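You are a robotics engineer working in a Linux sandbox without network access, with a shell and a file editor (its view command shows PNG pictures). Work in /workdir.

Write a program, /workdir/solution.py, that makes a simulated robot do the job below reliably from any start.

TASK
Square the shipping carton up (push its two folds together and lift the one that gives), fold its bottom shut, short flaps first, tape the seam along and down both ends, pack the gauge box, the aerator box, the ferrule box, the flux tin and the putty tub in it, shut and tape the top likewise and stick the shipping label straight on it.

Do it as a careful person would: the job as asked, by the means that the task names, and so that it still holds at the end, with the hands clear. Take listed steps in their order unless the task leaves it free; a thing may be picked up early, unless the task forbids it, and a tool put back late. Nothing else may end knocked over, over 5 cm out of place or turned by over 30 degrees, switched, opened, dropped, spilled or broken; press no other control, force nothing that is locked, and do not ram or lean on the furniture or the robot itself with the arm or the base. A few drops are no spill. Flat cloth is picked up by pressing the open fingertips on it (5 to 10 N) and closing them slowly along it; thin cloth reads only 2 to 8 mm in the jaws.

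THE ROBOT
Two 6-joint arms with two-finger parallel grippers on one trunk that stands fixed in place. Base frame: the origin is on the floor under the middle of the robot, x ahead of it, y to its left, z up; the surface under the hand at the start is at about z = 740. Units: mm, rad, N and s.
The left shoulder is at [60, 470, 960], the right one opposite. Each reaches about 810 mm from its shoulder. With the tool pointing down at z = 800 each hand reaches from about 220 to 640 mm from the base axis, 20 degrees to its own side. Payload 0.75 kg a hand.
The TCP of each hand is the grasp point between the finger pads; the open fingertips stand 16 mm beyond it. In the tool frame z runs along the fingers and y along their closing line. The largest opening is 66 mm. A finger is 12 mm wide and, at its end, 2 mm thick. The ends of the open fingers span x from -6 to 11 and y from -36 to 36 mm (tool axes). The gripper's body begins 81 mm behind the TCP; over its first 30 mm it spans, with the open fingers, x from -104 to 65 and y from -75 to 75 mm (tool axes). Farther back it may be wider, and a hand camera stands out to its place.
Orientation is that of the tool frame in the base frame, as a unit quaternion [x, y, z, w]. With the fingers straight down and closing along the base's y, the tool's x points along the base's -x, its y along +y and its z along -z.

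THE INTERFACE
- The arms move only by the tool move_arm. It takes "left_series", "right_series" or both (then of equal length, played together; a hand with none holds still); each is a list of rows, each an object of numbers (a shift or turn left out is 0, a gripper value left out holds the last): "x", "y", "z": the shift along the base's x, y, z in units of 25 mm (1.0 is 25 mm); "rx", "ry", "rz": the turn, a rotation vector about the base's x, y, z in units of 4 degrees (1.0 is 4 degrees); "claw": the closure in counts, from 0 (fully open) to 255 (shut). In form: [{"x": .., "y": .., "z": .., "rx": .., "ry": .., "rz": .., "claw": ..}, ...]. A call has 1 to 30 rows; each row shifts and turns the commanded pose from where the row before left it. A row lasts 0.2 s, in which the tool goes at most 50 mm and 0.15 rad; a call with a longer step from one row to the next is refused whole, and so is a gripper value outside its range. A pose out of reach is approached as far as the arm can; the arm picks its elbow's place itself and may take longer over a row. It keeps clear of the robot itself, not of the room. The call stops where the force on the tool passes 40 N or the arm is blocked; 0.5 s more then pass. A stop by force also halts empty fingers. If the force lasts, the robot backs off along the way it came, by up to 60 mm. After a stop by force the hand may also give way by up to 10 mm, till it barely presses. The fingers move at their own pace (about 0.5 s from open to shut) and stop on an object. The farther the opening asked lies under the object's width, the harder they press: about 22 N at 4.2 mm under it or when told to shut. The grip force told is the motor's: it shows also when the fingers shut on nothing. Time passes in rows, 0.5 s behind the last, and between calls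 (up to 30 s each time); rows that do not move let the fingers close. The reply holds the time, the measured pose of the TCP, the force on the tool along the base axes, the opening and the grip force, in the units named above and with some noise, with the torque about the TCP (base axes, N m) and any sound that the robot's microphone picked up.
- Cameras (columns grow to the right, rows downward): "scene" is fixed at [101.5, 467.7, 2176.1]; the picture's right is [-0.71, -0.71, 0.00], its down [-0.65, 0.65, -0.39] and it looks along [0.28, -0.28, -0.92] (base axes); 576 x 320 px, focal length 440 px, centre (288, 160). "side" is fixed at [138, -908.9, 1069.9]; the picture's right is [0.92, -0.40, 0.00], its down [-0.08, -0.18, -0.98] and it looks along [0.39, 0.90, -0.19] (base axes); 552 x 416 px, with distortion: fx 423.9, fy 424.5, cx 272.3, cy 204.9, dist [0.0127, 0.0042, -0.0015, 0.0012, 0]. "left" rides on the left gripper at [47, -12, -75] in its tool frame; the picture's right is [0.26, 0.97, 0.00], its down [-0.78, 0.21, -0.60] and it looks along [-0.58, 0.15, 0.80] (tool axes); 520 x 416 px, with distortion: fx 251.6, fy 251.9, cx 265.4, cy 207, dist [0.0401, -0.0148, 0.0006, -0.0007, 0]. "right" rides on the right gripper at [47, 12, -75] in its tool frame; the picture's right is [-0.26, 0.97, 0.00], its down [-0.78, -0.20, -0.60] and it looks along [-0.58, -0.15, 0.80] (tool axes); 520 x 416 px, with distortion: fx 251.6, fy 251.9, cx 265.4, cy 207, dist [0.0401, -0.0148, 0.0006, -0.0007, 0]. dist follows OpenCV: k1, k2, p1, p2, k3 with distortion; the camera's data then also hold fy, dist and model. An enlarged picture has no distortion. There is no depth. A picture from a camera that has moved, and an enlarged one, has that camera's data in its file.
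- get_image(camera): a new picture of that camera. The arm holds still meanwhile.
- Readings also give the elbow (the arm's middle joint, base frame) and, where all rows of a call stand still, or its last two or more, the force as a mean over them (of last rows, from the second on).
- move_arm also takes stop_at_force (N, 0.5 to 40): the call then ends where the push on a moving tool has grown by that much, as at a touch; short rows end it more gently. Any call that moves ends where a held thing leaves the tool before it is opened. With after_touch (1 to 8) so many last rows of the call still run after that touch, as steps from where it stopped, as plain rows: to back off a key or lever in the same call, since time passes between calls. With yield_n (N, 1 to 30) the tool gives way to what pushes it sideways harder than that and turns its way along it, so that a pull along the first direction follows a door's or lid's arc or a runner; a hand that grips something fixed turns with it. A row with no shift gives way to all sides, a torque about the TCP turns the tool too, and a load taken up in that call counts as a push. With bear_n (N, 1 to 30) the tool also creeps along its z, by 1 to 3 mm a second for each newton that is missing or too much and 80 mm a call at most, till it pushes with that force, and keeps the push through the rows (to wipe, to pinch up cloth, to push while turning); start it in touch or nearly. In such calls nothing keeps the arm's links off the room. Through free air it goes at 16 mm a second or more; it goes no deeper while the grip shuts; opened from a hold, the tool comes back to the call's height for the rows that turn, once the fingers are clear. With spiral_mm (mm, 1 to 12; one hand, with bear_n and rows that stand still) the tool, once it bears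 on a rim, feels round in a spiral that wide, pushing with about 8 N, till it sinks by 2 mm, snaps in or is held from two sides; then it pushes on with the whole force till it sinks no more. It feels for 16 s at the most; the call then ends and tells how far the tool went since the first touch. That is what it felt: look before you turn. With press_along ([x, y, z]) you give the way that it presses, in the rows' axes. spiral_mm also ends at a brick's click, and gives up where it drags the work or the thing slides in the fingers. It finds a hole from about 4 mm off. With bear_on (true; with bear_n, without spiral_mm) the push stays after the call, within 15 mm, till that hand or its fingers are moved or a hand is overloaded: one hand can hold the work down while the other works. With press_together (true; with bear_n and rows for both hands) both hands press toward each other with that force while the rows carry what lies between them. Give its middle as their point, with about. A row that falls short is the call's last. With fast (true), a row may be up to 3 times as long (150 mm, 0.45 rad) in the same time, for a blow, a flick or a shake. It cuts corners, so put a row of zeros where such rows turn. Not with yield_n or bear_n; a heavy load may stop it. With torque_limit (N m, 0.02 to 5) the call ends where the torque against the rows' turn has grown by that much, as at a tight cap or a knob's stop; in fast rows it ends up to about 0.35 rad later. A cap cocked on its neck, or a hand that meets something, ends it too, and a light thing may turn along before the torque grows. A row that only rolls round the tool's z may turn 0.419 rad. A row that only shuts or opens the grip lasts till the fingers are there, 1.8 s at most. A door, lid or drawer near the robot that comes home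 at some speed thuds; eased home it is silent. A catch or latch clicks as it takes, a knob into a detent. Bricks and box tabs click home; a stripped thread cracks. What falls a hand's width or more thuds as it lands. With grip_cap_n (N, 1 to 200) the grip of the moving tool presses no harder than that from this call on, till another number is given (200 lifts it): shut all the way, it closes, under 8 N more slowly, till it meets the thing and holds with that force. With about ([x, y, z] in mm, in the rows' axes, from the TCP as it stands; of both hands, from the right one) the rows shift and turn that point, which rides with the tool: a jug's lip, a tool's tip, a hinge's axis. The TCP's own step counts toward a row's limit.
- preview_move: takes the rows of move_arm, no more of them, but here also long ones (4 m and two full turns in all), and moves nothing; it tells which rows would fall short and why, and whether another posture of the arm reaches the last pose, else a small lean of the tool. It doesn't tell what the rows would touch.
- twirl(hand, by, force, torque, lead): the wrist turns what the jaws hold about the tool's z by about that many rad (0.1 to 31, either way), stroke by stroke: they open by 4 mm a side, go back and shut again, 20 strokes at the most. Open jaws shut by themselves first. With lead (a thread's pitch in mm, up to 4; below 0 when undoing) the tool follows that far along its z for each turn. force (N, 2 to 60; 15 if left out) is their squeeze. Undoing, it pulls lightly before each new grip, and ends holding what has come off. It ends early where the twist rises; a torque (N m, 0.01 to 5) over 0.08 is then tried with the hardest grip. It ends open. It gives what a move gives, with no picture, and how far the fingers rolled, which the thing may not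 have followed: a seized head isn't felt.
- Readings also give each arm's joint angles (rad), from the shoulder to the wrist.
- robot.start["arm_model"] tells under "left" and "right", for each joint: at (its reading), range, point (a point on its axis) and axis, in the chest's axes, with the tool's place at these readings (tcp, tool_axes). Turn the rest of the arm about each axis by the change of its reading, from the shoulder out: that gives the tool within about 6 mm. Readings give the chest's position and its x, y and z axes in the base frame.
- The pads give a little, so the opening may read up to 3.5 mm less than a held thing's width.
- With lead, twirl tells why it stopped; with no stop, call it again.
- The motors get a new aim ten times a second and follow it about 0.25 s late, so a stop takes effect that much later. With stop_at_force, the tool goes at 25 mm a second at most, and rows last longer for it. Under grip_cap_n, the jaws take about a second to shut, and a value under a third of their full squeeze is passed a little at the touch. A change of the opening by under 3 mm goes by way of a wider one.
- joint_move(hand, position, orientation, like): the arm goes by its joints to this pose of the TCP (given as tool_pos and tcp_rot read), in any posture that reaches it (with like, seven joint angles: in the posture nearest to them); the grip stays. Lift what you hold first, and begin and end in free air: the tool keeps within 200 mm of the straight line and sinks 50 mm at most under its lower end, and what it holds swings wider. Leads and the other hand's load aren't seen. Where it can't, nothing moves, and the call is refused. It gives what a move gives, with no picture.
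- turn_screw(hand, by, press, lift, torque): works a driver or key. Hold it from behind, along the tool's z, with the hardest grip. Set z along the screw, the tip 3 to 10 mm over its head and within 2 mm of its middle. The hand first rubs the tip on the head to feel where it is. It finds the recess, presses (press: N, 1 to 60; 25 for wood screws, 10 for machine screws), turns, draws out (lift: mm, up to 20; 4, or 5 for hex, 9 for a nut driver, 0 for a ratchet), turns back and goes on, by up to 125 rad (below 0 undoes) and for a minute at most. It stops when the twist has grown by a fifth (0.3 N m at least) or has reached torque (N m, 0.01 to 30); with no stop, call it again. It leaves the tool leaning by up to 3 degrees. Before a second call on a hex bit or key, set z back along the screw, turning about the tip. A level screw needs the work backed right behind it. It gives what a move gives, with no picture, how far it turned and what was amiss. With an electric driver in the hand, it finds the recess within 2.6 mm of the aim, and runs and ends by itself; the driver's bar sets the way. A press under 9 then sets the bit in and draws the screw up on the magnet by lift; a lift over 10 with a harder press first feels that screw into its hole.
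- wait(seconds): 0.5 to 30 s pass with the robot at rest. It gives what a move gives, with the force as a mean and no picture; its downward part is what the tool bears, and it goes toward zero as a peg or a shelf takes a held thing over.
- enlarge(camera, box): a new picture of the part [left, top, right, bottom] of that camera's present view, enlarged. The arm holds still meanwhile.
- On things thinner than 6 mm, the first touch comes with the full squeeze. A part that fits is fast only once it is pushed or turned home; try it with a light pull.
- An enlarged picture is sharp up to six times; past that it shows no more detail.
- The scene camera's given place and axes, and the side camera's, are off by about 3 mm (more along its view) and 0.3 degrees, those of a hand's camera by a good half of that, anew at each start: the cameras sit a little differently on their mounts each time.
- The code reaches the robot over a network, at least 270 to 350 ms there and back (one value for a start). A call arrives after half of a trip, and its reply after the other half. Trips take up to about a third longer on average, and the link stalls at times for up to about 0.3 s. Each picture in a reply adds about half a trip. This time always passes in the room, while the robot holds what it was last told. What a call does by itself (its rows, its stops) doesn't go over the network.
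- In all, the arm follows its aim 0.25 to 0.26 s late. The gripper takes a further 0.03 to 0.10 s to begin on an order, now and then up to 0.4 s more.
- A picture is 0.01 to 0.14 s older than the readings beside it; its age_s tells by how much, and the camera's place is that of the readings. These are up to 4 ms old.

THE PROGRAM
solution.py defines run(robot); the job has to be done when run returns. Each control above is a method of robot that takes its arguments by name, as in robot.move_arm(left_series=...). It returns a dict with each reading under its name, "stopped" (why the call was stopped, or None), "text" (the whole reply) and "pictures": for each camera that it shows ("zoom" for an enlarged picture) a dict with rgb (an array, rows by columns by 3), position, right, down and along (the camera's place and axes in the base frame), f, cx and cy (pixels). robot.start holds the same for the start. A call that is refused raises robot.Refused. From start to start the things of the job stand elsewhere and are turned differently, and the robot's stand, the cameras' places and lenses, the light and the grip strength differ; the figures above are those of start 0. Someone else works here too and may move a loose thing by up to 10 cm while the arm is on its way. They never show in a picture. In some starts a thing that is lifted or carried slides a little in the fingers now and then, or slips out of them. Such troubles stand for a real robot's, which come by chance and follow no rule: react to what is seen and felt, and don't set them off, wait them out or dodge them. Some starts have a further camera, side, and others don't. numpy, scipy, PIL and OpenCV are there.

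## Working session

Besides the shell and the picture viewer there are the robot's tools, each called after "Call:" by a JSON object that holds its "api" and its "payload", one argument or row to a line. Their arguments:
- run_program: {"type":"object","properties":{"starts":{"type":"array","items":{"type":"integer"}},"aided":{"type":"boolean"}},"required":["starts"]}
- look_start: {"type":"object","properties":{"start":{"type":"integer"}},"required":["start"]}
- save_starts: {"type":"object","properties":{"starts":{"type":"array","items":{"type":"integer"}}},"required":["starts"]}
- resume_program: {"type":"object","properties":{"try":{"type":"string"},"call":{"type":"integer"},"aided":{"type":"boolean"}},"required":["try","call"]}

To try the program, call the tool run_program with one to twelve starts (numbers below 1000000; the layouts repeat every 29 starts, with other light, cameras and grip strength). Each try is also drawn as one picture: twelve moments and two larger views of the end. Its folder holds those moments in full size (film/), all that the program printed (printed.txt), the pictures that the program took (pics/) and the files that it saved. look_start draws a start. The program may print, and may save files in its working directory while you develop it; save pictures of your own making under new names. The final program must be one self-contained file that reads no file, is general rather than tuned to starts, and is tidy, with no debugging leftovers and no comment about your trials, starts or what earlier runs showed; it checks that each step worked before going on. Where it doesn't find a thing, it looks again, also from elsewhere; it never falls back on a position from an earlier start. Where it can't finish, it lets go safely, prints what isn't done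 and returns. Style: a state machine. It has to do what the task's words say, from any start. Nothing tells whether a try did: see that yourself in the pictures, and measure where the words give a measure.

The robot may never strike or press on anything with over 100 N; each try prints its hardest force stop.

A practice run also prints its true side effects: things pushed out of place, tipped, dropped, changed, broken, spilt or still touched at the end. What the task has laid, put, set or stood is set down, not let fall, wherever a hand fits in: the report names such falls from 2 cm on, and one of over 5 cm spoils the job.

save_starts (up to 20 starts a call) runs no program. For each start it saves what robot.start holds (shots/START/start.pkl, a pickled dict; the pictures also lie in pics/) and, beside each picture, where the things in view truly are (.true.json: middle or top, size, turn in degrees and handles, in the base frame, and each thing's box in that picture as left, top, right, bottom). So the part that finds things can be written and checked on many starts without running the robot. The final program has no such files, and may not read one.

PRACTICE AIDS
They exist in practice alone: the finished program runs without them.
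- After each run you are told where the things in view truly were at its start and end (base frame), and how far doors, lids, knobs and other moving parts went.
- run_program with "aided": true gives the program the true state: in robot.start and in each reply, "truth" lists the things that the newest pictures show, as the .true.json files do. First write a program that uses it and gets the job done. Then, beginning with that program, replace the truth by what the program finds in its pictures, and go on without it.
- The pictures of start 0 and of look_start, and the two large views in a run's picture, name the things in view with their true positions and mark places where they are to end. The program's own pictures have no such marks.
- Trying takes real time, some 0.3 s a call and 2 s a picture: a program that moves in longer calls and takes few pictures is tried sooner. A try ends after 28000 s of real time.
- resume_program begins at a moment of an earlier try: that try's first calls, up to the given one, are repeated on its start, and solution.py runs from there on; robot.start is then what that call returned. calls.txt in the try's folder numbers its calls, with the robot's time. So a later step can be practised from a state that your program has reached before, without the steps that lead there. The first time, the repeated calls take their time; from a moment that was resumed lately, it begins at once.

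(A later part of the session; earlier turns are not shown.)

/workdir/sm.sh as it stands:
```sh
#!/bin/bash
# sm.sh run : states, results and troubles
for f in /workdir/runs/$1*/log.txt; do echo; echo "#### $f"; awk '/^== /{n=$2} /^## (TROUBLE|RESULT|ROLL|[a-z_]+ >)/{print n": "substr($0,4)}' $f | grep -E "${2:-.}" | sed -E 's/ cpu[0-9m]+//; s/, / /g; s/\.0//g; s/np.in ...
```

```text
truly, parts that move: shipping carton back bottom flap turns from 90 (shut) to 0 (open) degrees: 0 at the start, -2.5 to 90.4 on the way, 90.1 at the end; shipping carton back wall turns from 90 (shut) to 0 (open) degrees: 178 at the start, 45 to 178 on the way, 91.9 at the end; shipping carton right bottom flap turns from 90 (shut) to 0 (open) degrees: -0 at the start, -13.9 to 155.9 on the way, 89.9 at the end; shipping carton front bottom flap turns from 90 (shut) to 0 (open) degrees: 0 at the start, -1.8 to 90.4 on the way, 90.1 at the end; shipping carton left bottom flap turns from 90 (shut) to 0 (open) degrees: 0 at the start, -19 to 155.8 on the way, 89.9 at the end; shipping carton left wall turns from 90 (shut) to 0 (open) degrees: 2 at the start, 2 to 135 on the way, 88.1 at the end; shipping carton back top flap turns from 90 (shut) to 0 (open) degrees: 0 at the start, -105.1 to 1.5 on the way, -60.1 at the end; shipping carton front top flap turns from 90 (shut) to 0 (open) degrees: 0 at the start, -103.7 to 1.9 on the way, -59.3 at the end
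clear: the fingers missed the ferrule box
pack: the carton is no longer where it was
pack: the carton is nowhere to be seen
pack: the carton is nowhere to be seen
pack: the carton is nowhere to be seen
pack: the carton is nowhere to be seen
pack: the carton is nowhere to be seen
pack: the carton is nowhere to be seen
pack: the carton is nowhere to be seen
pack: the carton is nowhere to be seen
pack: the carton is nowhere to be seen
pack: the carton is nowhere to be seen
pack: the carton is nowhere to be seen
pack: the carton is nowhere to be seen
pack: the carton is nowhere to be seen
pack: the carton is nowhere to be seen
pack: the carton is nowhere to be seen
pack: the carton is nowhere to be seen
pack: no free way for the right arm
Not done: packing the five items
Not done: folding its top
Not done: taping its top
Not done: sticking the label on

start 9: the program ran to its end; ended at 1722 s after 771 calls; force stops 0; side effects: none; picture: runs/061_start9/film.png
truly, at the start (base frame, mm): shipping carton middle [414.0, -94.0, 742.0], turned -96.0 degrees; gauge box middle [512.0, 193.0, 758.0], turned 1.0 degrees; shipping carton inside top [370.0, -89.0, 828.0], turned -96.0 degrees; aerator box middle [374.0, 309.0, 755.0], turned 62.0 degrees; ferrule box middle [340.0, 104.0, 754.0], turned 164.0 degrees; flux tin middle [611.0, -72.0, 752.0], turned -44.0 degrees; putty tub middle [505.0, 292.0, 759.0], turned -85.0 degrees; shipping label middle [676.0, -456.0, 815.0], turned -104.0 degrees; shipping carton left bottom flap middle [328.0, -50.0, 749.0], turned to 0.0 degrees (shut 90.0, open 0.0); shipping carton back bottom flap middle [303.0, -253.0, 752.0], turned to 0.0 degrees (shut 90.0, open 0.0); shipping carton front bottom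 flap middle [321.0, -84.0, 742.0], turned to 0.0 degrees (shut 90.0, open 0.0); shipping carton back wall middle [396.0, -263.0, 752.0], turned to 178.0 degrees (shut 90.0, open 0.0); shipping carton left wall middle [418.0, -59.0, 749.0], turned to 2.0 degrees (shut 90.0, open 0.0); shipping carton back top flap middle [489.0, -273.0, 752.0], turned to 0.0 degrees (shut 90.0, open 0.0); shipping carton front top flap middle [507.0, -104.0, 742.0], turned to 0.0 degrees (shut 90.0, open 0.0); shipping carton left top flap middle [507.0, -69.0, 749.0], turned to 0.0 degrees (shut 90.0, open 0.0)
truly, at the end (base frame, mm): shipping carton middle [361.0, -149.0, 792.0], turned 152.0 degrees; gauge box middle [382.0, -23.0, 765.0], turned -119.0 degrees; shipping carton inside top [402.0, -73.0, 748.0], turned 152.0 degrees; aerator box middle [444.0, -51.0, 761.0], turned -118.0 degrees; ferrule box middle [411.0, -114.0, 760.0], turned -119.0 degrees; flux tin middle [377.0, -27.0, 795.0], turned 17.0 degrees; putty tub middle [351.0, -97.0, 766.0], turned -55.0 degrees; shipping label middle [676.0, -456.0, 815.0], turned -104.0 degrees; shipping carton back top flap middle [432.0, -7.0, 883.0], turned to 20.5 degrees (shut 90.0, open 0.0); shipping carton front top flap middle [377.0, -120.0, 871.0], turned to 50.0 degrees (shut 90.0, open 0.0); shipping carton left top flap middle [469.0, -110.0, 840.0], turned to 88.5 degrees (shut 90.0, open 0.0); shipping carton right top flap middle [331.0, -34.0, 841.0], turned to 86.9 degrees (shut 90.0, open 0.0); shipping carton back wall middle [439.0, 6.0, 792.0], turned to 91.6 degrees (shut 90.0, open 0.0); shipping carton left wall middle [508.0, -129.0, 792.0], turned to 88.4 degrees (shut 90.0, open 0.0); shipping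 carton right wall middle [293.0, -14.0, 792.0], turned to 88.4 degrees (shut 90.0, open 0.0); shipping carton back bottom flap middle [419.0, -32.0, 742.0], turned to 90.0 degrees (shut 90.0, open 0.0)
truly, parts that move: shipping carton left bottom flap turns from 90 (shut) to 0 (open) degrees: 0 at the start, -17.8 to 152.2 on the way, 89.7 at the end; shipping carton back bottom flap turns from 90 (shut) to 0 (open) degrees: 0 at the start, -1.8 to 90.5 on the way, 90 at the end; shipping carton front bottom flap turns from 90 (shut) to 0 (open) degrees: 0 at the start, -1.5 to 90.3 on the way, 90 at the end; shipping carton back wall turns from 90 (shut) to 0 (open) degrees: 178 at the start, 45 to 178 on the way, 91.6 at the end; shipping carton left wall turns from 90 (shut) to 0 (open) degrees: 2 at the start, 2 to 135.1 on the way, 88.4 at the end; shipping carton back top flap turns from 90 (shut) to 0 (open) degrees: 0 at the start, -99.6 to 68.9 on the way, 20.5 at the end; shipping carton front top flap turns from 90 (shut) to 0 (open) degrees: 0 at the start, -99.2 to 90.3 on the way, 50 at the end; shipping carton left top flap turns from 90 (shut) to 0 (open) degrees: 0 at the start, 0 to 154.7 on the way, 88.5 at the end
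clear: a move was cut short: stopped in row 5 (left hand): the held thing left the tool; the commanded pose is now the 
fold: something is in the way of the long flaps
fold: a move was cut short: stopped in row 1 (left hand): the arm was blocked (hand on the other arm); the commanded p
fold: a move was cut short: stopped in row 1 (left hand): the arm was blocked (hand on the other arm); the commanded p
fold: a move was cut short: stopped in row 2 (left hand): the arm was blocked (hand on the other arm); the commanded p
fold: a move was cut short: stopped in row 1 (left hand): the arm was blocked (hand on the other arm); the commanded p
fold: a move was cut short: stopped in row 1 (left hand): the arm was blocked (hand on the other arm); the commanded p
fold: a move was cut short: left hand out of reach, approached as far as the arm can: row 1 (row 1: the arm would meet
fold: the left arm cannot get there: it found no way there; nothing moved
Not done: folding its top
Not done: taping its top
Not done: sticking the label on

start 10: the program ran to its end; ended at 1721 s after 703 calls; force stops 0; side effects: none; picture: runs/061_start10/film.png
truly, at the start (base frame, mm): shipping carton middle [425.0, -15.0, 742.0], turned -90.0 degrees; gauge box middle [327.0, 349.0, 758.0], turned 58.0 degrees; shipping carton inside top [380.0, -15.0, 828.0], turned -90.0 degrees; aerator box middle [602.0, 144.0, 755.0], turned -162.0 degrees; ferrule box middle [319.0, 196.0, 754.0], turned 95.0 degrees; flux tin middle [473.0, 355.0, 752.0], turned -165.0 degrees; putty tub middle [606.0, -27.0, 759.0], turned 12.0 degrees; shipping label middle [645.0, -375.0, 815.0], turned -90.0 degrees; shipping carton left bottom flap middle [335.0, 20.0, 749.0],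 turned to 0.0 degrees (shut 90.0, open 0.0); shipping carton left wall middle [425.0, 20.0, 749.0], turned to 2.0 degrees (shut 90.0, open 0.0); shipping carton front bottom flap middle [331.0, -15.0, 742.0], turned to 0.0 degrees (shut 90.0, open 0.0); shipping carton left top flap middle [515.0, 20.0, 749.0], turned to 0.0 degrees (shut 90.0, open 0.0); red tape gun middle [444.0, -491.0, 769.0], turned 10.0 degrees; shipping carton front top flap middle [519.0, -15.0, 742.0], turned to 0.0 degrees (shut 90.0, open 0.0); shipping carton back bottom flap middle [331.0, -185.0, 752.0], turned to 0.0 degrees (shut 90.0, open 0.0); shipping carton back wall middle [425.0, -185.0, 752.0], turned to 178.0 degrees (shut 90.0, open 0.0)
truly, at the end (base frame, mm): shipping carton middle [362.0, -174.0, 792.0], turned 152.0 degrees; gauge box middle [377.0, -47.0, 765.0], turned 63.0 degrees; shipping carton inside top [403.0, -97.0, 748.0], turned 152.0 degrees; aerator box middle [437.0, -77.0, 761.0], turned -117.0 degrees; ferrule box middle [404.0, -144.0, 760.0], turned 64.0 degrees; flux tin middle [378.0, -51.0, 795.0], turned -103.0 degrees; putty tub middle [346.0, -113.0, 766.0], turned -135.0 degrees; shipping label middle [385.0, -130.0, 845.0], turned -118.0 degrees; shipping carton front top flap middle [382.0, -136.0, 843.0], turned to 90.2 degrees (shut 90.0, open 0.0); red tape gun middle [452.0, -494.0, 769.0], turned 11.0 degrees; shipping carton right top flap middle [331.0, -57.0, 839.0], turned to 89.9 degrees (shut 90.0, open 0.0); shipping carton left top flap middle [469.0, -134.0, 835.0], turned to 95.4 degrees (shut 90.0, open 0.0); shipping carton front bottom flap middle [382.0, -136.0, 742.0], turned to 90.0 degrees (shut 90.0, open 0.0);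 shipping carton right wall middle [292.0, -38.0, 792.0], turned to 87.8 degrees (shut 90.0, open 0.0); shipping carton back top flap middle [418.0, -56.0, 843.0], turned to 90.1 degrees (shut 90.0, open 0.0); shipping carton left wall middle [507.0, -153.0, 792.0], turned to 87.8 degrees (shut 90.0, open 0.0)
truly, parts that move: shipping carton left bottom flap turns from 90 (shut) to 0 (open) degrees: 0 at the start, -17.8 to 154.8 on the way, 89.7 at the end; shipping carton left wall turns from 90 (shut) to 0 (open) degrees: 2 at the start, 2 to 135 on the way, 87.8 at the end; shipping carton front bottom flap turns from 90 (shut) to 0 (open) degrees: 0 at the start, -3.7 to 90.4 on the way, 90 at the end; shipping carton left top flap turns from 90 (shut) to 0 (open) degrees: 0 at the start, 0 to 156.4 on the way, 95.4 at the end; shipping carton front top flap turns from 90 (shut) to 0 (open) degrees: 0 at the start, -104.1 to 90.4 on the way, 90.2 at the end; shipping carton back bottom flap turns from 90 (shut) to 0 (open) degrees: 0 at the start, -4.2 to 90.4 on the way, 90 at the end; shipping carton back wall turns from 90 (shut) to 0 (open) degrees: 178 at the start, 45 to 178 on the way, 92.2 at the end; shipping carton back top flap turns from 90 (shut) to 0 (open) degrees: 0 at the start, -102.4 to 90.3 on the way, 90.1 at the end

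start 11: the program ran to its end; ended at 481 s after 223 calls; force stops 0; side effects: none; picture: runs/061_start11/film.png
truly, at the start (base frame, mm): shipping carton middle [456.0, -42.0, 742.0], turned -118.0 degrees; gauge box middle [390.0, 207.0, 758.0], turned 63.0 degrees; shipping carton inside top [417.0, -21.0, 828.0], turned -118.0 degrees; aerator box middle [433.0, 336.0, 755.0], turned -32.0 degrees; ferrule box middle [336.0, 312.0, 754.0], turned -98.0 degrees; flux tin middle [633.0, 78.0, 752.0], turned 6.0 degrees; putty tub middle [628.0, 190.0, 759.0], turned -92.0 degrees; shipping label middle [680.0, -358.0, 815.0], turned -102.0 degrees; shipping carton back bottom flap middle [294.0, -149.0, 752.0], turned to 0.0 degrees (shut 90.0, open 0.0); shipping carton right bottom flap middle [281.0, -182.0, 745.0], turned to -0.0 degrees (shut 90.0, open 0.0); shipping carton front bottom flap middle [373.0, 2.0, 742.0], turned to 0.0 degrees (shut 90.0, open 0.0); shipping carton back wall middle [377.0, -193.0, 752.0], turned to 178.0 degrees (shut 90.0, open 0.0); shipping carton left bottom flap middle [393.0, 31.0, 749.0], turned to 0.0 degrees (shut 90.0, open 0.0); shipping carton left wall middle [472.0, -11.0, 749.0], turned to 2.0 degrees (shut 90.0, open 0.0); shipping carton back top flap middle [460.0, -236.0, 752.0], turned to 0.0 degrees (shut 90.0, open 0.0); shipping carton front top flap middle [539.0, -86.0, 742.0], turned to 0.0 degrees (shut 90.0, open 0.0)
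truly, at the end (base frame, mm): shipping carton middle [499.0, 239.0, 742.0], turned -93.0 degrees; gauge box middle [524.0, 400.0, 758.0], turned 87.0 degrees; shipping carton inside top [454.0, 242.0, 828.0], turned -93.0 degrees; aerator box middle [429.0, 388.0, 755.0], turned -1.0 degrees; ferrule box middle [332.0, 355.0, 754.0], turned -63.0 degrees; flux tin middle [578.0, 382.0, 752.0], turned 114.0 degrees; putty tub middle [620.0, 416.0, 759.0], turned -40.0 degrees; shipping label middle [680.0, -358.0, 815.0], turned -102.0 degrees; shipping carton left bottom flap middle [411.0, 279.0, 749.0], turned to 0.1 degrees (shut 90.0, open 0.0); shipping carton front bottom flap middle [405.0, 244.0, 742.0], turned to 0.1 degrees (shut 90.0, open 0.0); red tape gun middle [444.0, -491.0, 769.0], turned 10.0 degrees; shipping carton left wall middle [500.0, 275.0, 749.0], turned to 2.1 degrees (shut 90.0, open 0.0); shipping carton back bottom flap middle [397.0, 74.0, 752.0], turned to 0.1 degrees (shut 90.0, open 0.0)
truly, parts that move: shipping carton back bottom flap turns from 90 (shut) to 0 (open) degrees: 0 at the start, 0 to 0.1 on the way, 0.1 at the end; shipping carton right bottom flap turns from 90 (shut) to 0 (open) degrees: -0 at the start, -0.1 to -0 on the way, -0.1 at the end; shipping carton front bottom flap turns from 90 (shut) to 0 (open) degrees: 0 at the start, 0 to 0.8 on the way, 0.1 at the end; shipping carton back wall turns from 90 (shut) to 0 (open) degrees: 178 at the start, 99.9 to 178 on the way, 177.9 at the end; shipping carton left bottom flap turns from 90 (shut) to 0 (open) degrees: 0 at the start, 0 to 0.4 on the way, 0.1 at the end; shipping carton left wall turns from 90 (shut) to 0 (open) degrees: 2 at the start, 2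 to 80.1 on the way, 2.1 at the end; shipping carton back top flap turns from 90 (shut) to 0 (open) degrees: 0 at the start, 0 to 0.2 on the way, 0.2 at the end; shipping carton front top flap turns from 90 (shut) to 0 (open) degrees: 0 at the start, 0 to 0.6 on the way, 0.4 at the end
square: the right arm has no good way to do the next move
square: the right arm has no good way to do the next move
square: the right arm has no good way to do the next move
square: the right arm has no good way to do the next move
square: the right arm has no good way to do the next move
square: the right arm has no good way to do the next move
square: the right arm has no good way to do the next move
Not done: squaring the carton up
Not done: folding its bottom
Not done: taping its bottom
Not done: packing the five items
Not done: folding its top
Not done: taping its top
Not done: sticking the label on

start 12: the program ran to its end; ended at 1812 s after 794 calls; force stops 0; side effects: none; picture: runs/061_start12/film.png
truly, at the start (base frame, mm): shipping carton middle [383.0, -56.0, 742.0], turned -64.0 degrees; gauge box middle [390.0, 231.0, 758.0], turned -116.0 degrees; shipping carton inside top [343.0, -76.0, 828.0], turned -64.0 degrees; aerator box middle [499.0, 333.0, 755.0], turned 77.0 degrees; ferrule box middle [611.0, 237.0, 754.0], turned 39.0 degrees; flux tin middle [353.0, 342.0, 752.0], turned 116.0 degrees; putty tub middle [484.0, 213.0, 759.0], turned -154.0 degrees; shipping label middle [718.0, -409.0, 815.0], turned -83.0 degrees; shipping carton front bottom flap middle [299.0, -97.0, 742.0], turned to 0.0 degrees (shut 90.0, open 0.0); shipping carton left bottom flap middle [287.0, -64.0, 749.0], turned to 0.0 degrees (shut 90.0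, open 0.0); shipping carton left wall middle [367.0, -24.0, 749.0], turned to 2.0 degrees (shut 90.0, open 0.0); shipping carton back bottom flap middle [373.0, -250.0, 752.0], turned to 0.0 degrees (shut 90.0, open 0.0); shipping carton back wall middle [458.0, -209.0, 752.0], turned to 178.0 degrees (shut 90.0, open 0.0); shipping carton left top flap middle [448.0, 15.0, 749.0], turned to 0.0 degrees (shut 90.0, open 0.0); shipping carton front top flap middle [467.0, -15.0, 742.0], turned to 0.0 degrees (shut 90.0, open 0.0); shipping carton back top flap middle [542.0, -167.0, 752.0], turned to 0.0 degrees (shut 90.0, open 0.0)
truly, at the end (base frame, mm): shipping carton middle [362.0, -163.0, 792.0], turned 152.0 degrees; gauge box middle [379.0, -37.0, 765.0], turned -118.0 degrees; shipping carton inside top [402.0, -86.0, 748.0], turned 152.0 degrees; aerator box middle [444.0, -60.0, 761.0], turned -116.0 degrees; ferrule box middle [410.0, -126.0, 760.0], turned -116.0 degrees; flux tin middle [379.0, -38.0, 795.0], turned 179.0 degrees; putty tub middle [345.0, -101.0, 766.0], turned 87.0 degrees; shipping label middle [381.0, -120.0, 845.0], turned -118.0 degrees; shipping carton front top flap middle [382.0, -124.0, 843.0], turned to 90.2 degrees (shut 90.0, open 0.0); red tape gun middle [445.0, -544.0, 769.0], turned 11.0 degrees; shipping carton right top flap middle [330.0, -47.0, 839.0], turned to 89.9 degrees (shut 90.0, open 0.0); shipping carton left top flap middle [469.0, -122.0, 835.0], turned to 95.9 degrees (shut 90.0, open 0.0); shipping carton front bottom flap middle [382.0, -124.0, 742.0], turned to 90.0 degrees (shut 90.0, open 0.0); shipping carton right wall middle [292.0, -28.0, 792.0], turned to 88.0 degrees (shut 90.0, open 0.0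); shipping carton back top flap middle [417.0, -44.0, 843.0], turned to 90.1 degrees (shut 90.0, open 0.0); shipping carton left wall middle [507.0, -141.0, 792.0], turned to 88.0 degrees (shut 90.0, open 0.0)
truly, parts that move: shipping carton front bottom flap turns from 90 (shut) to 0 (open) degrees: 0 at the start, -0.2 to 90.4 on the way, 90 at the end; shipping carton left bottom flap turns from 90 (shut) to 0 (open) degrees: 0 at the start, -18.1 to 153.8 on the way, 89.7 at the end; shipping carton left wall turns from 90 (shut) to 0 (open) degrees: 2 at the start, 2 to 135 on the way, 88 at the end; shipping carton back bottom flap turns from 90 (shut) to 0 (open) degrees: 0 at the start, -1.2 to 90.3 on the way, 90 at the end; shipping carton back wall turns from 90 (shut) to 0 (open) degrees: 178 at the start, 45 to 178 on the way, 92 at the end; shipping carton left top flap turns from 90 (shut) to 0 (open) degrees: 0 at the start, 0 to 157.5 on the way, 95.9 at the end; shipping carton front top flap turns from 90 (shut) to 0 (open) degrees: 0 at the start, -103.8 to 90.5 on the way, 90.2 at the end; shipping carton back top flap turns from 90 (shut) to 0 (open) degrees: 0 at the start, -102.6 to 90.3 on the way, 90.1 at the end
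clear: the fingers missed the putty tub

start 13: the program ran to its end; ended at 522 s after 237 calls; force stops 0; side effects: none; picture: runs/061_start13/film.png
truly, at the start (base frame, mm): shipping carton middle [406.0, 24.0, 742.0], turned -78.0 degrees; gauge box middle [325.0, 267.0, 758.0], turned 6.0 degrees; shipping carton inside top [362.0, 15.0, 828.0], turned -78.0 degrees; aerator box middle [411.0, 349.0, 755.0], turned 100.0 degrees; ferrule box middle [449.0, 222.0, 754.0], turned -36.0 degrees; flux tin middle [440.0, 432.0, 752.0], turned 111.0 degrees; putty tub middle [625.0, 321.0, 759.0], turned -39.0 degrees; shipping label middle [704.0, -311.0, 815.0], turned -95.0 degrees; shipping carton back bottom flap middle [350.0, -161.0, 752.0], turned to 0.0 degrees (shut 90.0, open 0.0); shipping carton front bottom flap middle [314.0, 5.0, 742.0], turned to 0.0 degrees (shut 90.0, open 0.0); shipping carton back wall middle [442.0, -142.0, 752.0], turned to 178.0 degrees (shut 90.0, open 0.0); shipping carton left bottom flap middle [311.0, 40.0, 749.0], turned to 0.0 degrees (shut 90.0, open 0.0); shipping carton left wall middle [398.0, 59.0, 749.0], turned to 2.0 degrees (shut 90.0, open 0.0); shipping carton back top flap middle [533.0, -122.0, 752.0], turned to 0.0 degrees (shut 90.0, open 0.0); shipping carton front top flap middle [498.0, 44.0, 742.0], turned to 0.0 degrees (shut 90.0, open 0.0); shipping carton left top flap middle [486.0, 78.0, 749.0], turned to 0.0 degrees (shut 90.0, open 0.0)
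truly, at the end (base frame, mm): shipping carton middle [465.0, 155.0, 742.0], turned -94.0 degrees; gauge box middle [329.0, 466.0, 758.0], turned 91.0 degrees; shipping carton inside top [420.0, 158.0, 828.0], turned -94.0 degrees; aerator box middle [411.0, 349.0, 755.0], turned 100.0 degrees; ferrule box middle [333.0, 363.0, 754.0], turned -90.0 degrees; flux tin middle [440.0, 432.0, 752.0], turned 111.0 degrees; putty tub middle [490.0, 348.0, 759.0], turned 51.0 degrees; shipping label middle [704.0, -311.0, 815.0], turned -95.0 degrees; shipping carton left bottom flap middle [378.0, 204.0, 781.0], turned to 0.4 degrees (shut 90.0, open 0.0); red tape gun middle [444.0, -441.0, 769.0], turned 10.0 degrees; shipping carton front bottom flap middle [371.0, 161.0, 742.0], turned to 0.5 degrees (shut 90.0, open 0.0); shipping carton left wall middle [468.0, 198.0, 781.0], turned to 25.0 degrees (shut 90.0, open 0.0)
truly, parts that move: shipping carton back bottom flap turns from 90 (shut) to 0 (open) degrees: 0 at the start, 0 to 0.4 on the way, 0.4 at the end; shipping carton front bottom flap turns from 90 (shut) to 0 (open) degrees: 0 at the start, 0 to 0.9 on the way, 0.5 at the end; shipping carton back wall turns from 90 (shut) to 0 (open) degrees: 178 at the start, 97 to 178 on the way, 155 at the end; shipping carton left bottom flap turns from 90 (shut) to 0 (open) degrees: 0 at the start, 0 to 0.4 on the way, 0.4 at the end; shipping carton left wall turns from 90 (shut) to 0 (open) degrees: 2 at the start, 2 to 83 on the way, 25 at the end; shipping carton back top flap turns from 90 (shut) to 0 (open) degrees: 0 at the start, 0 to 0.5 on the way, 0.5 at the end; shipping carton front top flap turns from 90 (shut) to 0 (open) degrees: 0 at the start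, 0 to 0.7 on the way, 0.4 at the end; shipping carton left top flap turns from 90 (shut) to 0 (open) degrees: 0 at the start, 0 to 0.4 on the way, 0.4 at the end
square: the right arm has no good way to do the next move
square: the right arm has no good way to do the next move
square: the right arm has no good way to do the next move
square: the right arm has no good way to do the next move
square: the right arm has no good way to do the next move
square: the right arm has no good way to do the next move
Not done: squaring the carton up
Not done: folding its bottom
Not done: taping its bottom
Not done: packing the five items
Not done: folding its top
Not done: taping its top
Not done: sticking the label on

start 14: the program ran to its end; ended at 704 s after 332 calls; force stops 0; side effects: sold flux on the floor; picture: runs/061_start14/film.png
truly, at the start (base frame, mm): shipping carton middle [439.0, -28.0, 742.0], turned -108.0 degrees; gauge box middle [635.0, 246.0, 758.0], turned -153.0 degrees; shipping carton inside top [396.0, -14.0, 828.0], turned -108.0 degrees; aerator box middle [495.0, 185.0, 755.0], turned -38.0 degrees; ferrule box middle [636.0, -88.0, 754.0], turned 3.0 degrees; flux tin middle [342.0, 251.0, 752.0], turned 134.0 degrees; putty tub middle [498.0, 357.0, 759.0], turned 68.0 degrees; shipping label middle [598.0, -273.0, 815.0], turned -105.0 degrees; red tape gun middle [444.0, -491.0, 769.0], turned 10.0 degrees; shipping carton left bottom flap middle [364.0, 33.0, 749.0], turned to 0.0 degrees (shut 90.0, open 0.0); shipping carton front bottom flap middle [349.0, 0.0, 742.0], turned to 0.0 degrees (shut 90.0, open 0.0); shipping carton left wall middle [449.0, 6.0, 749.0], turned to 2.0 degrees (shut 90.0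, open 0.0); shipping carton left top flap middle [535.0, -22.0, 749.0], turned to 0.0 degrees (shut 90.0, open 0.0)
truly, at the end (base frame, mm): shipping carton middle [460.0, 280.0, 742.0], turned -92.0 degrees; gauge box middle [432.0, 443.0, 758.0], turned -92.0 degrees; shipping carton inside top [416.0, 282.0, 828.0], turned -92.0 degrees; aerator box middle [342.0, 434.0, 755.0], turned -91.0 degrees; ferrule box middle [584.0, 431.0, 760.0], turned 88.0 degrees; flux tin middle [357.0, 1366.0, 12.0], turned -151.0 degrees; putty tub middle [504.0, 427.0, 759.0], turned 79.0 degrees; shipping label middle [598.0, -273.0, 815.0], turned -105.0 degrees; shipping carton left bottom flap middle [372.0, 330.0, 786.0], turned to 0.9 degrees (shut 90.0, open 0.0); shipping carton front bottom flap middle [366.0, 284.0, 742.0], turned to 0.5 degrees (shut 90.0, open 0.0); shipping carton left wall middle [462.0, 327.0, 787.0], turned to 29.3 degrees (shut 90.0, open 0.0); red tape gun middle [444.0, -491.0, 769.0], turned 10.0 degrees; shipping carton back bottom flap middle [361.0, 136.0, 829.0], turned to 0.0 degrees (shut 90.0, open 0.0); shipping carton back wall middle [455.0, 132.0, 829.0], turned to 150.7 degrees (shut 90.0, open 0.0); shipping carton right bottom flap middle [363.0, 89.0, 784.0], turned to 0.2 degrees (shut 90.0, open 0.0); shipping carton left top flap middle [552.0, 324.0, 787.0], turned to 0.3 degrees (shut 90.0, open 0.0)
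truly, parts that move: shipping carton left bottom flap turns from 90 (shut) to 0 (open) degrees: 0 at the start, -0.5 to 0.9 on the way, 0.9 at the end; shipping carton front bottom flap turns from 90 (shut) to 0 (open) degrees: 0 at the start, 0 to 1.1 on the way, 0.5 at the end; shipping carton left wall turns from 90 (shut) to 0 (open) degrees: 2 at the start, 2 to 85.6 on the way, 29.3 at the end; shipping carton left top flap turns from 90 (shut) to 0 (open) degrees: 0 at the start, 0 to 0.3 on the way, 0.3 at the end; shipping carton right bottom flap turns from 90 (shut) to 0 (open) degrees: -0 at the start, -0 to 0.2 on the way, 0.2 at the end; shipping carton back bottom flap turns from 90 (shut) to 0 (open) degrees: 0 at the start, 0 to 0 on the way, 0 at the end; shipping carton back wall turns from 90 (shut) to 0 (open) degrees: 178 at the start, 94.4 to 178 on the way, 150.7 at the end; shipping carton back top flap turns from 90 (shut) to 0 (open) degrees: 0 at the start, -7.1 to 0 on the way, -0.8 at the end
clear: a move was cut short: stopped in row 5 (right hand): the held thing left the tool; the commanded pose is now the
clear: the ferrule box has slipped out of the fingers
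square: the right arm has no good way to do the next move
square: the right arm has no good way to do the next move
square: the right arm has no good way to do the next move
square: the right arm has no good way to do the next move
square: the right arm has no good way to do the next move
square: the right arm has no good way to do the next move
Not done: squaring the carton up
Not done: folding its bottom
Not done: taping its bottom
Not done: packing the five items
Not done: folding its top
Not done: taping its top
Not done: sticking the label on
```

```bash
cd /workdir; wc -l fin/*.py; ./sm.sh 061_start7 | head -40
```

```text
   133 fin/a_base.py
   109 fin/b_kin.py
   335 fin/c_rig.py
   102 fin/d_things.py
    91 fin/dev.py
   183 fin/e_sight.py
   264 fin/f_eye.py
   240 fin/g_items.py
   238 fin/h_square.py
   144 fin/i_fold.py
    73 fin/j_turn.py
   146 fin/k_tape.py
    87 fin/l_label.py
   224 fin/y_job.py
  2369 total

#### /workdir/runs/061_start7/log.txt
14: survey > calibrate 03:00 [476 33 -90 2] lw=2 [[475 35 742] -90 0]
71: calibrate > clear 03:03 [475 34 -90 3] lw=2 [[475 35 742] -90 0]
92: TROUBLE clear the fingers missed the ferrule box lw=2 [[475 35 742] -90 0]
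137: clear > slide 03:05 [475 34 -90 3] lw=2 [[475 35 742] -90 0]
149: slide > slide 03:06 [480 50 -90 3] lw=2 [[479 41 742] -89 0]
162: slide > slide 03:06 [480 50 -90 3] lw=2 [[478 39 742] -88 0]
174: slide > slide 03:07 [480 50 -90 4] lw=2 [[481 43 742] -89 0]
178: slide > square 03:07 [481 42 -89 4] lw=2 [[481 43 742] -89 0]
194: square > square 03:08 [481 42 -89 20] lw=18 [[484 44 742] -89 0]
215: TROUBLE square a move was cut short: left hand out of reach approached as far as the arm can: row 1 (row 1: joint 6 at its end lw=27 [[484 151 742] -94 0]
218: TROUBLE square the right arm has no good way to do the next move lw=27 [[484 151 742] -94 0]
221: TROUBLE square the right arm has no good way to do the next move lw=27 [[484 151 742] -94 0]
224: TROUBLE square the right arm has no good way to do the next move lw=27 [[484 151 742] -94 0]
227: TROUBLE square the right arm has no good way to do the next move lw=27 [[484 151 742] -94 0]
230: TROUBLE square the right arm has no good way to do the next move lw=27 [[484 151 742] -94 0]
233: TROUBLE square the right arm has no good way to do the next move lw=27 [[484 151 742] -94 0]
236: TROUBLE square the right arm has no good way to do the next move lw=27 [[484 151 742] -94 0]
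```

```bash
cd /workdir; cat fin/h_square.py
```

```text
# ---------------------------------------------------------------- squaring the carton up

STANDING_PLACE = Frame(vec(380, -30, TABLE), -90)
FOLDING_PLACE = Frame(vec(405, -95, TABLE), -28)


def pinch(h, centre, axes, skew, bend, along, slant, roll, back=0, gap=None):
    """The fingers on a short bottom flap, which they bend outward; axes: along the carton, to its top, across it."""
    a, t, w = axes.T
    b, out = a * cos(skew) + w * sin(skew), (w * cos(skew) - a * sin(skew)) * SIGN[h]
    hinge = centre - SIGN[h] * LONG / 2 * a + BOARD / 2 * out + along * b - SHORT_WALL / 2 * t
    R = aim((t * cos(bend[1]) - out * sin(bend[1])) * cos(slant) - b * sin(slant), x=-b * roll)
    return Pose(hinge + 62 * (out * sin(bend[0]) - t * cos(bend[0])) - back * R[:, 2], R, ZERO, gap)


class Squaring:
    """Opens the flat carton between the hands, bends its corners till it stays square and stands it bottom up."""

    AJAR, OVERBEND = 20, 135   # the angle that it rests at once opened, and the one that it is then bent to

    def __init__(self, rig, eye):
        self.rig, self.eye, self.carton = rig, eye, eye.things['carton']
        self.force = 11

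    def stop(self, at, dip, j=0, out=0, up=0, push=ZERO):
        """The shut left hand against the fold that stays down."""
        return touch(at.at(-LONG / 2 - 2 - out, j, 2 + up), aim(at.u * cos(dip) - Z * sin(dip), x=at.v), (2.5, 0, 16), push, 0)

    def fork(self, at, dip, j=0, out=0, up=0, push=ZERO, opened=2):
        """The edges of the open right fingers against the fold that gives."""
        toward = lambda a: at.u * cos(a) + Z * sin(a)
        fold = at.at(LONG / 2 + out, j, 4 + up) + SHORT * toward(opened)
        return touch(fold - 7 * toward(dip + 19), aim(-toward(dip), x=at.u), (-4, 0, 16), push, OPEN)

    def lifting(self, at, opened, force=1.0, **more):
        """The fork on the fold's arc: slanted under it at first, then steep, so that it pushes toward the other fold."""
        diagonal = unit(at.u * (LONG + SHORT * cos(opened)) + Z * SHORT * sin(opened))
        return self.fork(at, np.interp(opened, (25, 50), (58, 72)), opened=opened,
                         push=-force * np.interp(opened, (14, 50), (self.force, 6)) * diagonal, **more)

    def cradle(self, at, opened, roll, force=1.0, back=0):
        """The right fingertips on both sides of the raised fold. Near square they press down, so that the table holds the carton."""
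        dip = np.interp(opened, (90, 140), (45, 62))
        gap = min(28 / (sin(dip) + cos(dip) / math.tan(math.radians(max(opened, dip)))), 60)
        way, across = at.u * cos(dip) + Z * sin(dip), Z * cos(dip) - at.u * sin(dip)
        upper = at.at(LONG / 2 + SHORT * cos(opened) - 25, 0, 2 * BOARD + SHORT * sin(opened))
        along, down = (np.interp(opened, (25, 60, 84, 100, 135), k) for k in ((11, 8, 6, 3, 0), (2, 4, 16, 11, 9)))
        return touch(upper - gap / 2 * across + back * way, aim(-way, x=roll * at.v), (2.5, 0, 16),
                     -force * (along * at.u + down * Z), OPEN if back else gap)

    def clamps(self, h, at, goal):
        """Ways for a hand to get at its fold and to go with it."""
        hand = self.stop if h == LEFT else self.fork
        for dip, j in itertools.product((75, 62, 50, 86), (0, -45, 45, -90)):
            yield [hand(at, dip, j, 6, 90), hand(at, dip, j, 9, 12), hand(at, dip, j, 9),
                   *(hand(k, dip, j, push=4 * SIGN[h] * k.u - 1.5 * Z) for k in (at, Frame(at.toward(goal, 0.3).origin, at.yaw), goal)),
                   hand(goal, dip, j, 10, 3), hand(goal, dip, j, 10, 90)]

    def lane(self):
        """The room that the left hand needs beside the flat carton."""
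        return self.carton.frame().box((-LONG / 2 - 20, 0, 20), (70, 70, 60))

    def arc(self, first, last):
        return np.linspace(first, last, 2 + int(abs(last - first) / 11))

    def stops(self, at):
        return [self.stop(at, 50, out=40, up=200), self.stop(at, 50, out=10, up=90), self.stop(at, 50, out=10, up=15)]

    def lifts(self, at):
        return [self.lifting(at, 2, 0, out=14, up=up) for up in (90, 20, 0)] + [self.lifting(at, a) for a in self.arc(14, 76)]

    def cradles(self, at, opened, roll):
        ready = self.cradle(at, opened, roll, 0, 45)
        return [shifted(ready, 50 * Z), ready] + [self.cradle(at, a, roll) for a in self.arc(opened, self.OVERBEND)]

    def site(self):
        """The nearest to the best place for opening the carton that has room for it."""
        rig, now = self.rig, self.carton.frame()
        boxes = rig.obstacles(('carton', 'table', 'trunk'))
        rim = np.array([[i, j, 8] for i in range(-125, 301, 25) for j in (-137, -68, 0, 68, 137)])
        cost = lambda at: abs(at.origin[0] - 480) + 0.3 * abs(at.origin[1] + 40) + 3 * abs(at.yaw + 90) - 25 * (at is now)
        sites = [now] + [Frame(vec(x, y, TABLE), yaw) for x in range(495, 400, -15) for y in range(-70, 81, 30) for yaw in (-90, -97, -83)]
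        for at in sorted(sites, key=cost):
            if min(distance(at.origin + rim @ rot(Z, at.yaw).T, box).min() for box in boxes) > (2 if at is now else 10):
                mark = lambda h, plan: rig.rate(h, plan, ('carton', 'table'))[0]
                if (mark(LEFT, [*self.stops(at), self.stop(at, 50, out=10)]) > 0 and mark(RIGHT, self.lifts(at)) > 0
                        and max(mark(RIGHT, self.cradles(at, self.AJAR, roll)) for roll in (1, -1)) > 0):
                    return at
        raise Trouble('there is no room to open the carton')

    def slide(self, goal):
        """Takes the flat carton to a place between the two hands."""
        rig, at = self.rig, self.carton.frame()
        plans = {}
        for h in SIDES:
            ways = list(self.clamps(h, at, goal))
            plans[h] = ways[rig.enter(h, *ways, but=('carton', 'table'), bias=0.004)]
        part = lambda i, k: {h: plan[i:k] for h, plan in plans.items()}
        self.eye.confirm()
        rig.move(part(1, 2), step=20)
        rig.settle(*SIDES)
        rig.move(part(2, 4), step=6, still=1)
        rig.move(part(4, 6), step=12, turn=3, still=1)
        self.carton.x[:3] = *goal.origin[:2], goal.yaw
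        self.eye.enter_up('carton')
        rig.move(part(6, 8), step=15)

    def brace(self, at, ready):
        """Brings the right hand to a pose, and stands the left on the table against its fold."""
        rig = self.rig
        rig.enter(LEFT, self.stops(at)[1:])
        self.eye.confirm()
        rig.move({LEFT: self.stops(at)[-1], RIGHT: ready}, step=20)
        rig.settle(*SIDES)
        rig.go(LEFT, self.stop(at, 50, out=10, push=-2 * Z), self.stop(at, 50, out=-1, push=2 * at.u - 2 * Z), step=6)
        rig.go(LEFT, self.stop(at, 50, out=-1, push=8 * at.u - 18 * Z), step=10, still=1)

    def expect(self, at, opened):
        self.carton.become(lying_carton, (*at.origin[:2], at.yaw, opened), (20, 20, 5, 12), others=(85, 55, 25, 2))
        self.eye.enter_up('carton')

    def open(self):
        """Pushes the folds together and lifts the one that gives."""
        rig, at = self.rig, self.carton.frame()
        high, over, down, *arc = plan = self.lifts(at)
        rig.enter(RIGHT, plan)
        self.brace(at, over)
        rig.go(RIGHT, down, self.lifting(at, 2, 0.2), step=5, still=1)
        rig.go(RIGHT, self.lifting(at, 10, 0.3), self.lifting(at, 12), step=4, still=2)
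        self.force = min(self.force + 3, 17)
        rig.go(RIGHT, *arc, step=10, must=False)
        rig.wait(10)
        self.expect(at, self.AJAR)
        rig.move({RIGHT: [self.lifting(at, a, 0) for a in self.arc(65, 22)], LEFT: self.stop(at, 50, push=-4 * Z)}, step=12)
        rig.move({RIGHT: [self.lifting(at, 22, 0, out=30, up=up) for up in (10, 90)], LEFT: self.stops(at)[:0:-1]}, step=25)

    def bend(self):
        """Pushes the opened carton far past square, since its creases give a third of that back."""
        rig, at, opened = self.rig, self.carton.frame(), self.AJAR if self.carton.x[3] < 28 else self.carton.x[3]
        roll = (1, -1)[rig.enter(RIGHT, *(self.cradles(at, opened, roll) for roll in (1, -1)), but=('carton',))]
        cradle = lambda a, *more: self.cradle(at, a, roll, *more)
        braced = opened < 76
        if braced:
            self.brace(at, cradle(opened, 0, 45))
        else:
            self.eye.confirm()
            rig.go(RIGHT, cradle(opened, 0, 45), step=20)
            rig.settle(RIGHT)
        rig.go(RIGHT, cradle(opened, 0, -2), step=8, still=1)
        rig.grip({RIGHT: cradle(opened).gap})
        rig.go(RIGHT, *map(cradle, self.arc(opened, max(opened, 83))), step=8, still=1)
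        if braced:
            rig.go(LEFT, self.stop(at, 50, out=8, push=-2 * Z), *self.stops(at)[::-1], step=15)
        rig.go(RIGHT, *map(cradle, self.arc(92, self.OVERBEND)), step=10, still=1)
        rig.wait(12)
        self.expect(at, 87)
        rig.nudge(RIGHT, max(0, -8 - rig.arm[RIGHT].miss()[2]) * Z)
        rig.go(RIGHT, *(cradle(a, 0) for a in self.arc(self.OVERBEND - 8, 85)), cradle(80, 0, 45),
               shifted(cradle(80, 0, 45), 40 * Z), step=15)

    def turned(self, h, start, k, hold, lift=15, **more):
        """A hand's pose when the carton is at k on its way from lying to standing."""
        at, opened = start
        skew = opened + (90 - opened) * k
        axes = rot(Z, wrap(STANDING_PLACE.yaw - at.yaw) * k) @ rot(at.u, -90 * k) @ rot(Z, at.yaw)
        height = lift + (FLAP + LONG_WALL / 2) * sin(90 * k) + (BOARD + SHORT / 2 * sin(skew)) * cos(90 * k)
        centre = at.at(SHORT / 2 * cos(opened), 0) * (1 - k) + STANDING_PLACE.origin * k + height * Z
        return pinch(h, centre, axes, skew, more.pop('bend', [15 + 5 * k * SIGN[h]] * 2), 25, *hold, **more)

    def stand(self):
        """Takes the lying carton by its short bottom flaps, tips it up and sets it down."""
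        rig = self.rig
        start, holds = (self.carton.frame(), self.carton.x[3]), {}

        def plan(h, hold):
            first = lambda back: self.turned(h, start, 0, hold, lift=0, bend=(0, 12), back=back, gap=56)
            return ([first(70), first(45), first(0), self.turned(h, start, 0, hold, lift=0, bend=(6, 12), gap=0)]
                    + [self.turned(h, start, k, hold) for k in (0, 0.15, 0.3, 0.5, 0.7, 0.85, 1)])

        for h in SIDES:
            options = list(itertools.product((5, 15, 10, 0, 20, 30, 40), (1, -1)))
            holds[h] = options[rig.enter(h, *(plan(h, hold) for hold in options), but=('carton',))]
        part = lambda i, k: {h: plan(h, holds[h])[i:k] for h in SIDES}
        self.eye.confirm()
        rig.move(part(1, 2), step=20)
        rig.settle(*SIDES)
        rig.move(part(2, 3), step=10, still=1)
        rig.move(part(3, 4), step=3, still=3)
        if not all(rig.holds(h, BOARD) for h in SIDES):
            raise Trouble('the fingers missed a flap')
        for h in SIDES:
            rig.arm[h].weight = 0.7
        rig.see_through(part(4, None), step=15, turn=5)
        self.carton.become(standing_carton(RIM_ON_FLAPS), (*STANDING_PLACE.origin[:2], STANDING_PLACE.yaw, 88, -5, -5, 0, 0),
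                           (20, 20, 6, 8, 6, 6, 3, 3))
        self.release({h: self.turned(h, start, 1, holds[h], lift=-2) for h in SIDES})

    def release(self, poses):
        rig = self.rig
        for h in SIDES:
            rig.arm[h].weight = 0.0
        rig.move(poses, step=5, still=1)
        rig.grip(dict.fromkeys(SIDES, 45))
        self.eye.enter_up('carton')
        rig.move({h: shifted(rig.arm[h].goal, -55 * rig.arm[h].goal.R[:, 2])._replace(gap=None) for h in SIDES},
                 step=15, must=False)

    def place(self):
        """Takes the standing carton by its short flaps to the place for folding, and squares it on the way."""
        rig, (at, skew), holds = self.rig, (self.carton.frame(), self.carton.x[3]), {}

        def pose(h, k, hold, lift=0, bend=1.0, skewed=None, **more):
            frame, lean_out = at.toward(FOLDING_PLACE, k), hold[0] * (0.7 + 0.3 * k)
            return pinch(h, frame.at(0, 0, FLAP + LONG_WALL / 2 + lift), np.column_stack([frame.u, -Z, frame.v]),
                         skew + (90 - skew) * k if skewed is None else skewed, (lean_out * bend, lean_out), 0, *hold[1:], **more)

        def plan(h, hold):
            return [pose(h, 0, hold, bend=0.3, back=back, gap=OPEN) for back in (75, 45, 0)] + [pose(h, k, hold, 12) for k in (0, 0.5, 1)]

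        for h in SIDES:
            options = list(itertools.product((15, 5, 22), (-10, -20, 0), (1, -1)))
            holds[h] = options[rig.enter(h, *(plan(h, hold) for hold in options), but=('carton',), bias=0.002)]
        part = lambda i, k: {h: plan(h, holds[h])[i:k] for h in SIDES}
        self.eye.confirm()
        rig.move(part(1, 2), step=20)
        rig.settle(*SIDES)
        rig.move(part(2, 3), step=10)
        rig.grip(dict.fromkeys(SIDES, 0))
        if not all(rig.holds(h, BOARD) for h in SIDES):
            raise Trouble('the fingers missed a flap')
        for h in SIDES:
            rig.arm[h].weight = 0.3
        rig.see_through(part(3, 6), step=12, turn=4)
        rig.settle(*SIDES, rounds=1)
        self.carton.x[:4] = *FOLDING_PLACE.origin[:2], FOLDING_PLACE.yaw, 88
        self.release({h: pose(h, 1, holds[h], -2) for h in SIDES})
```

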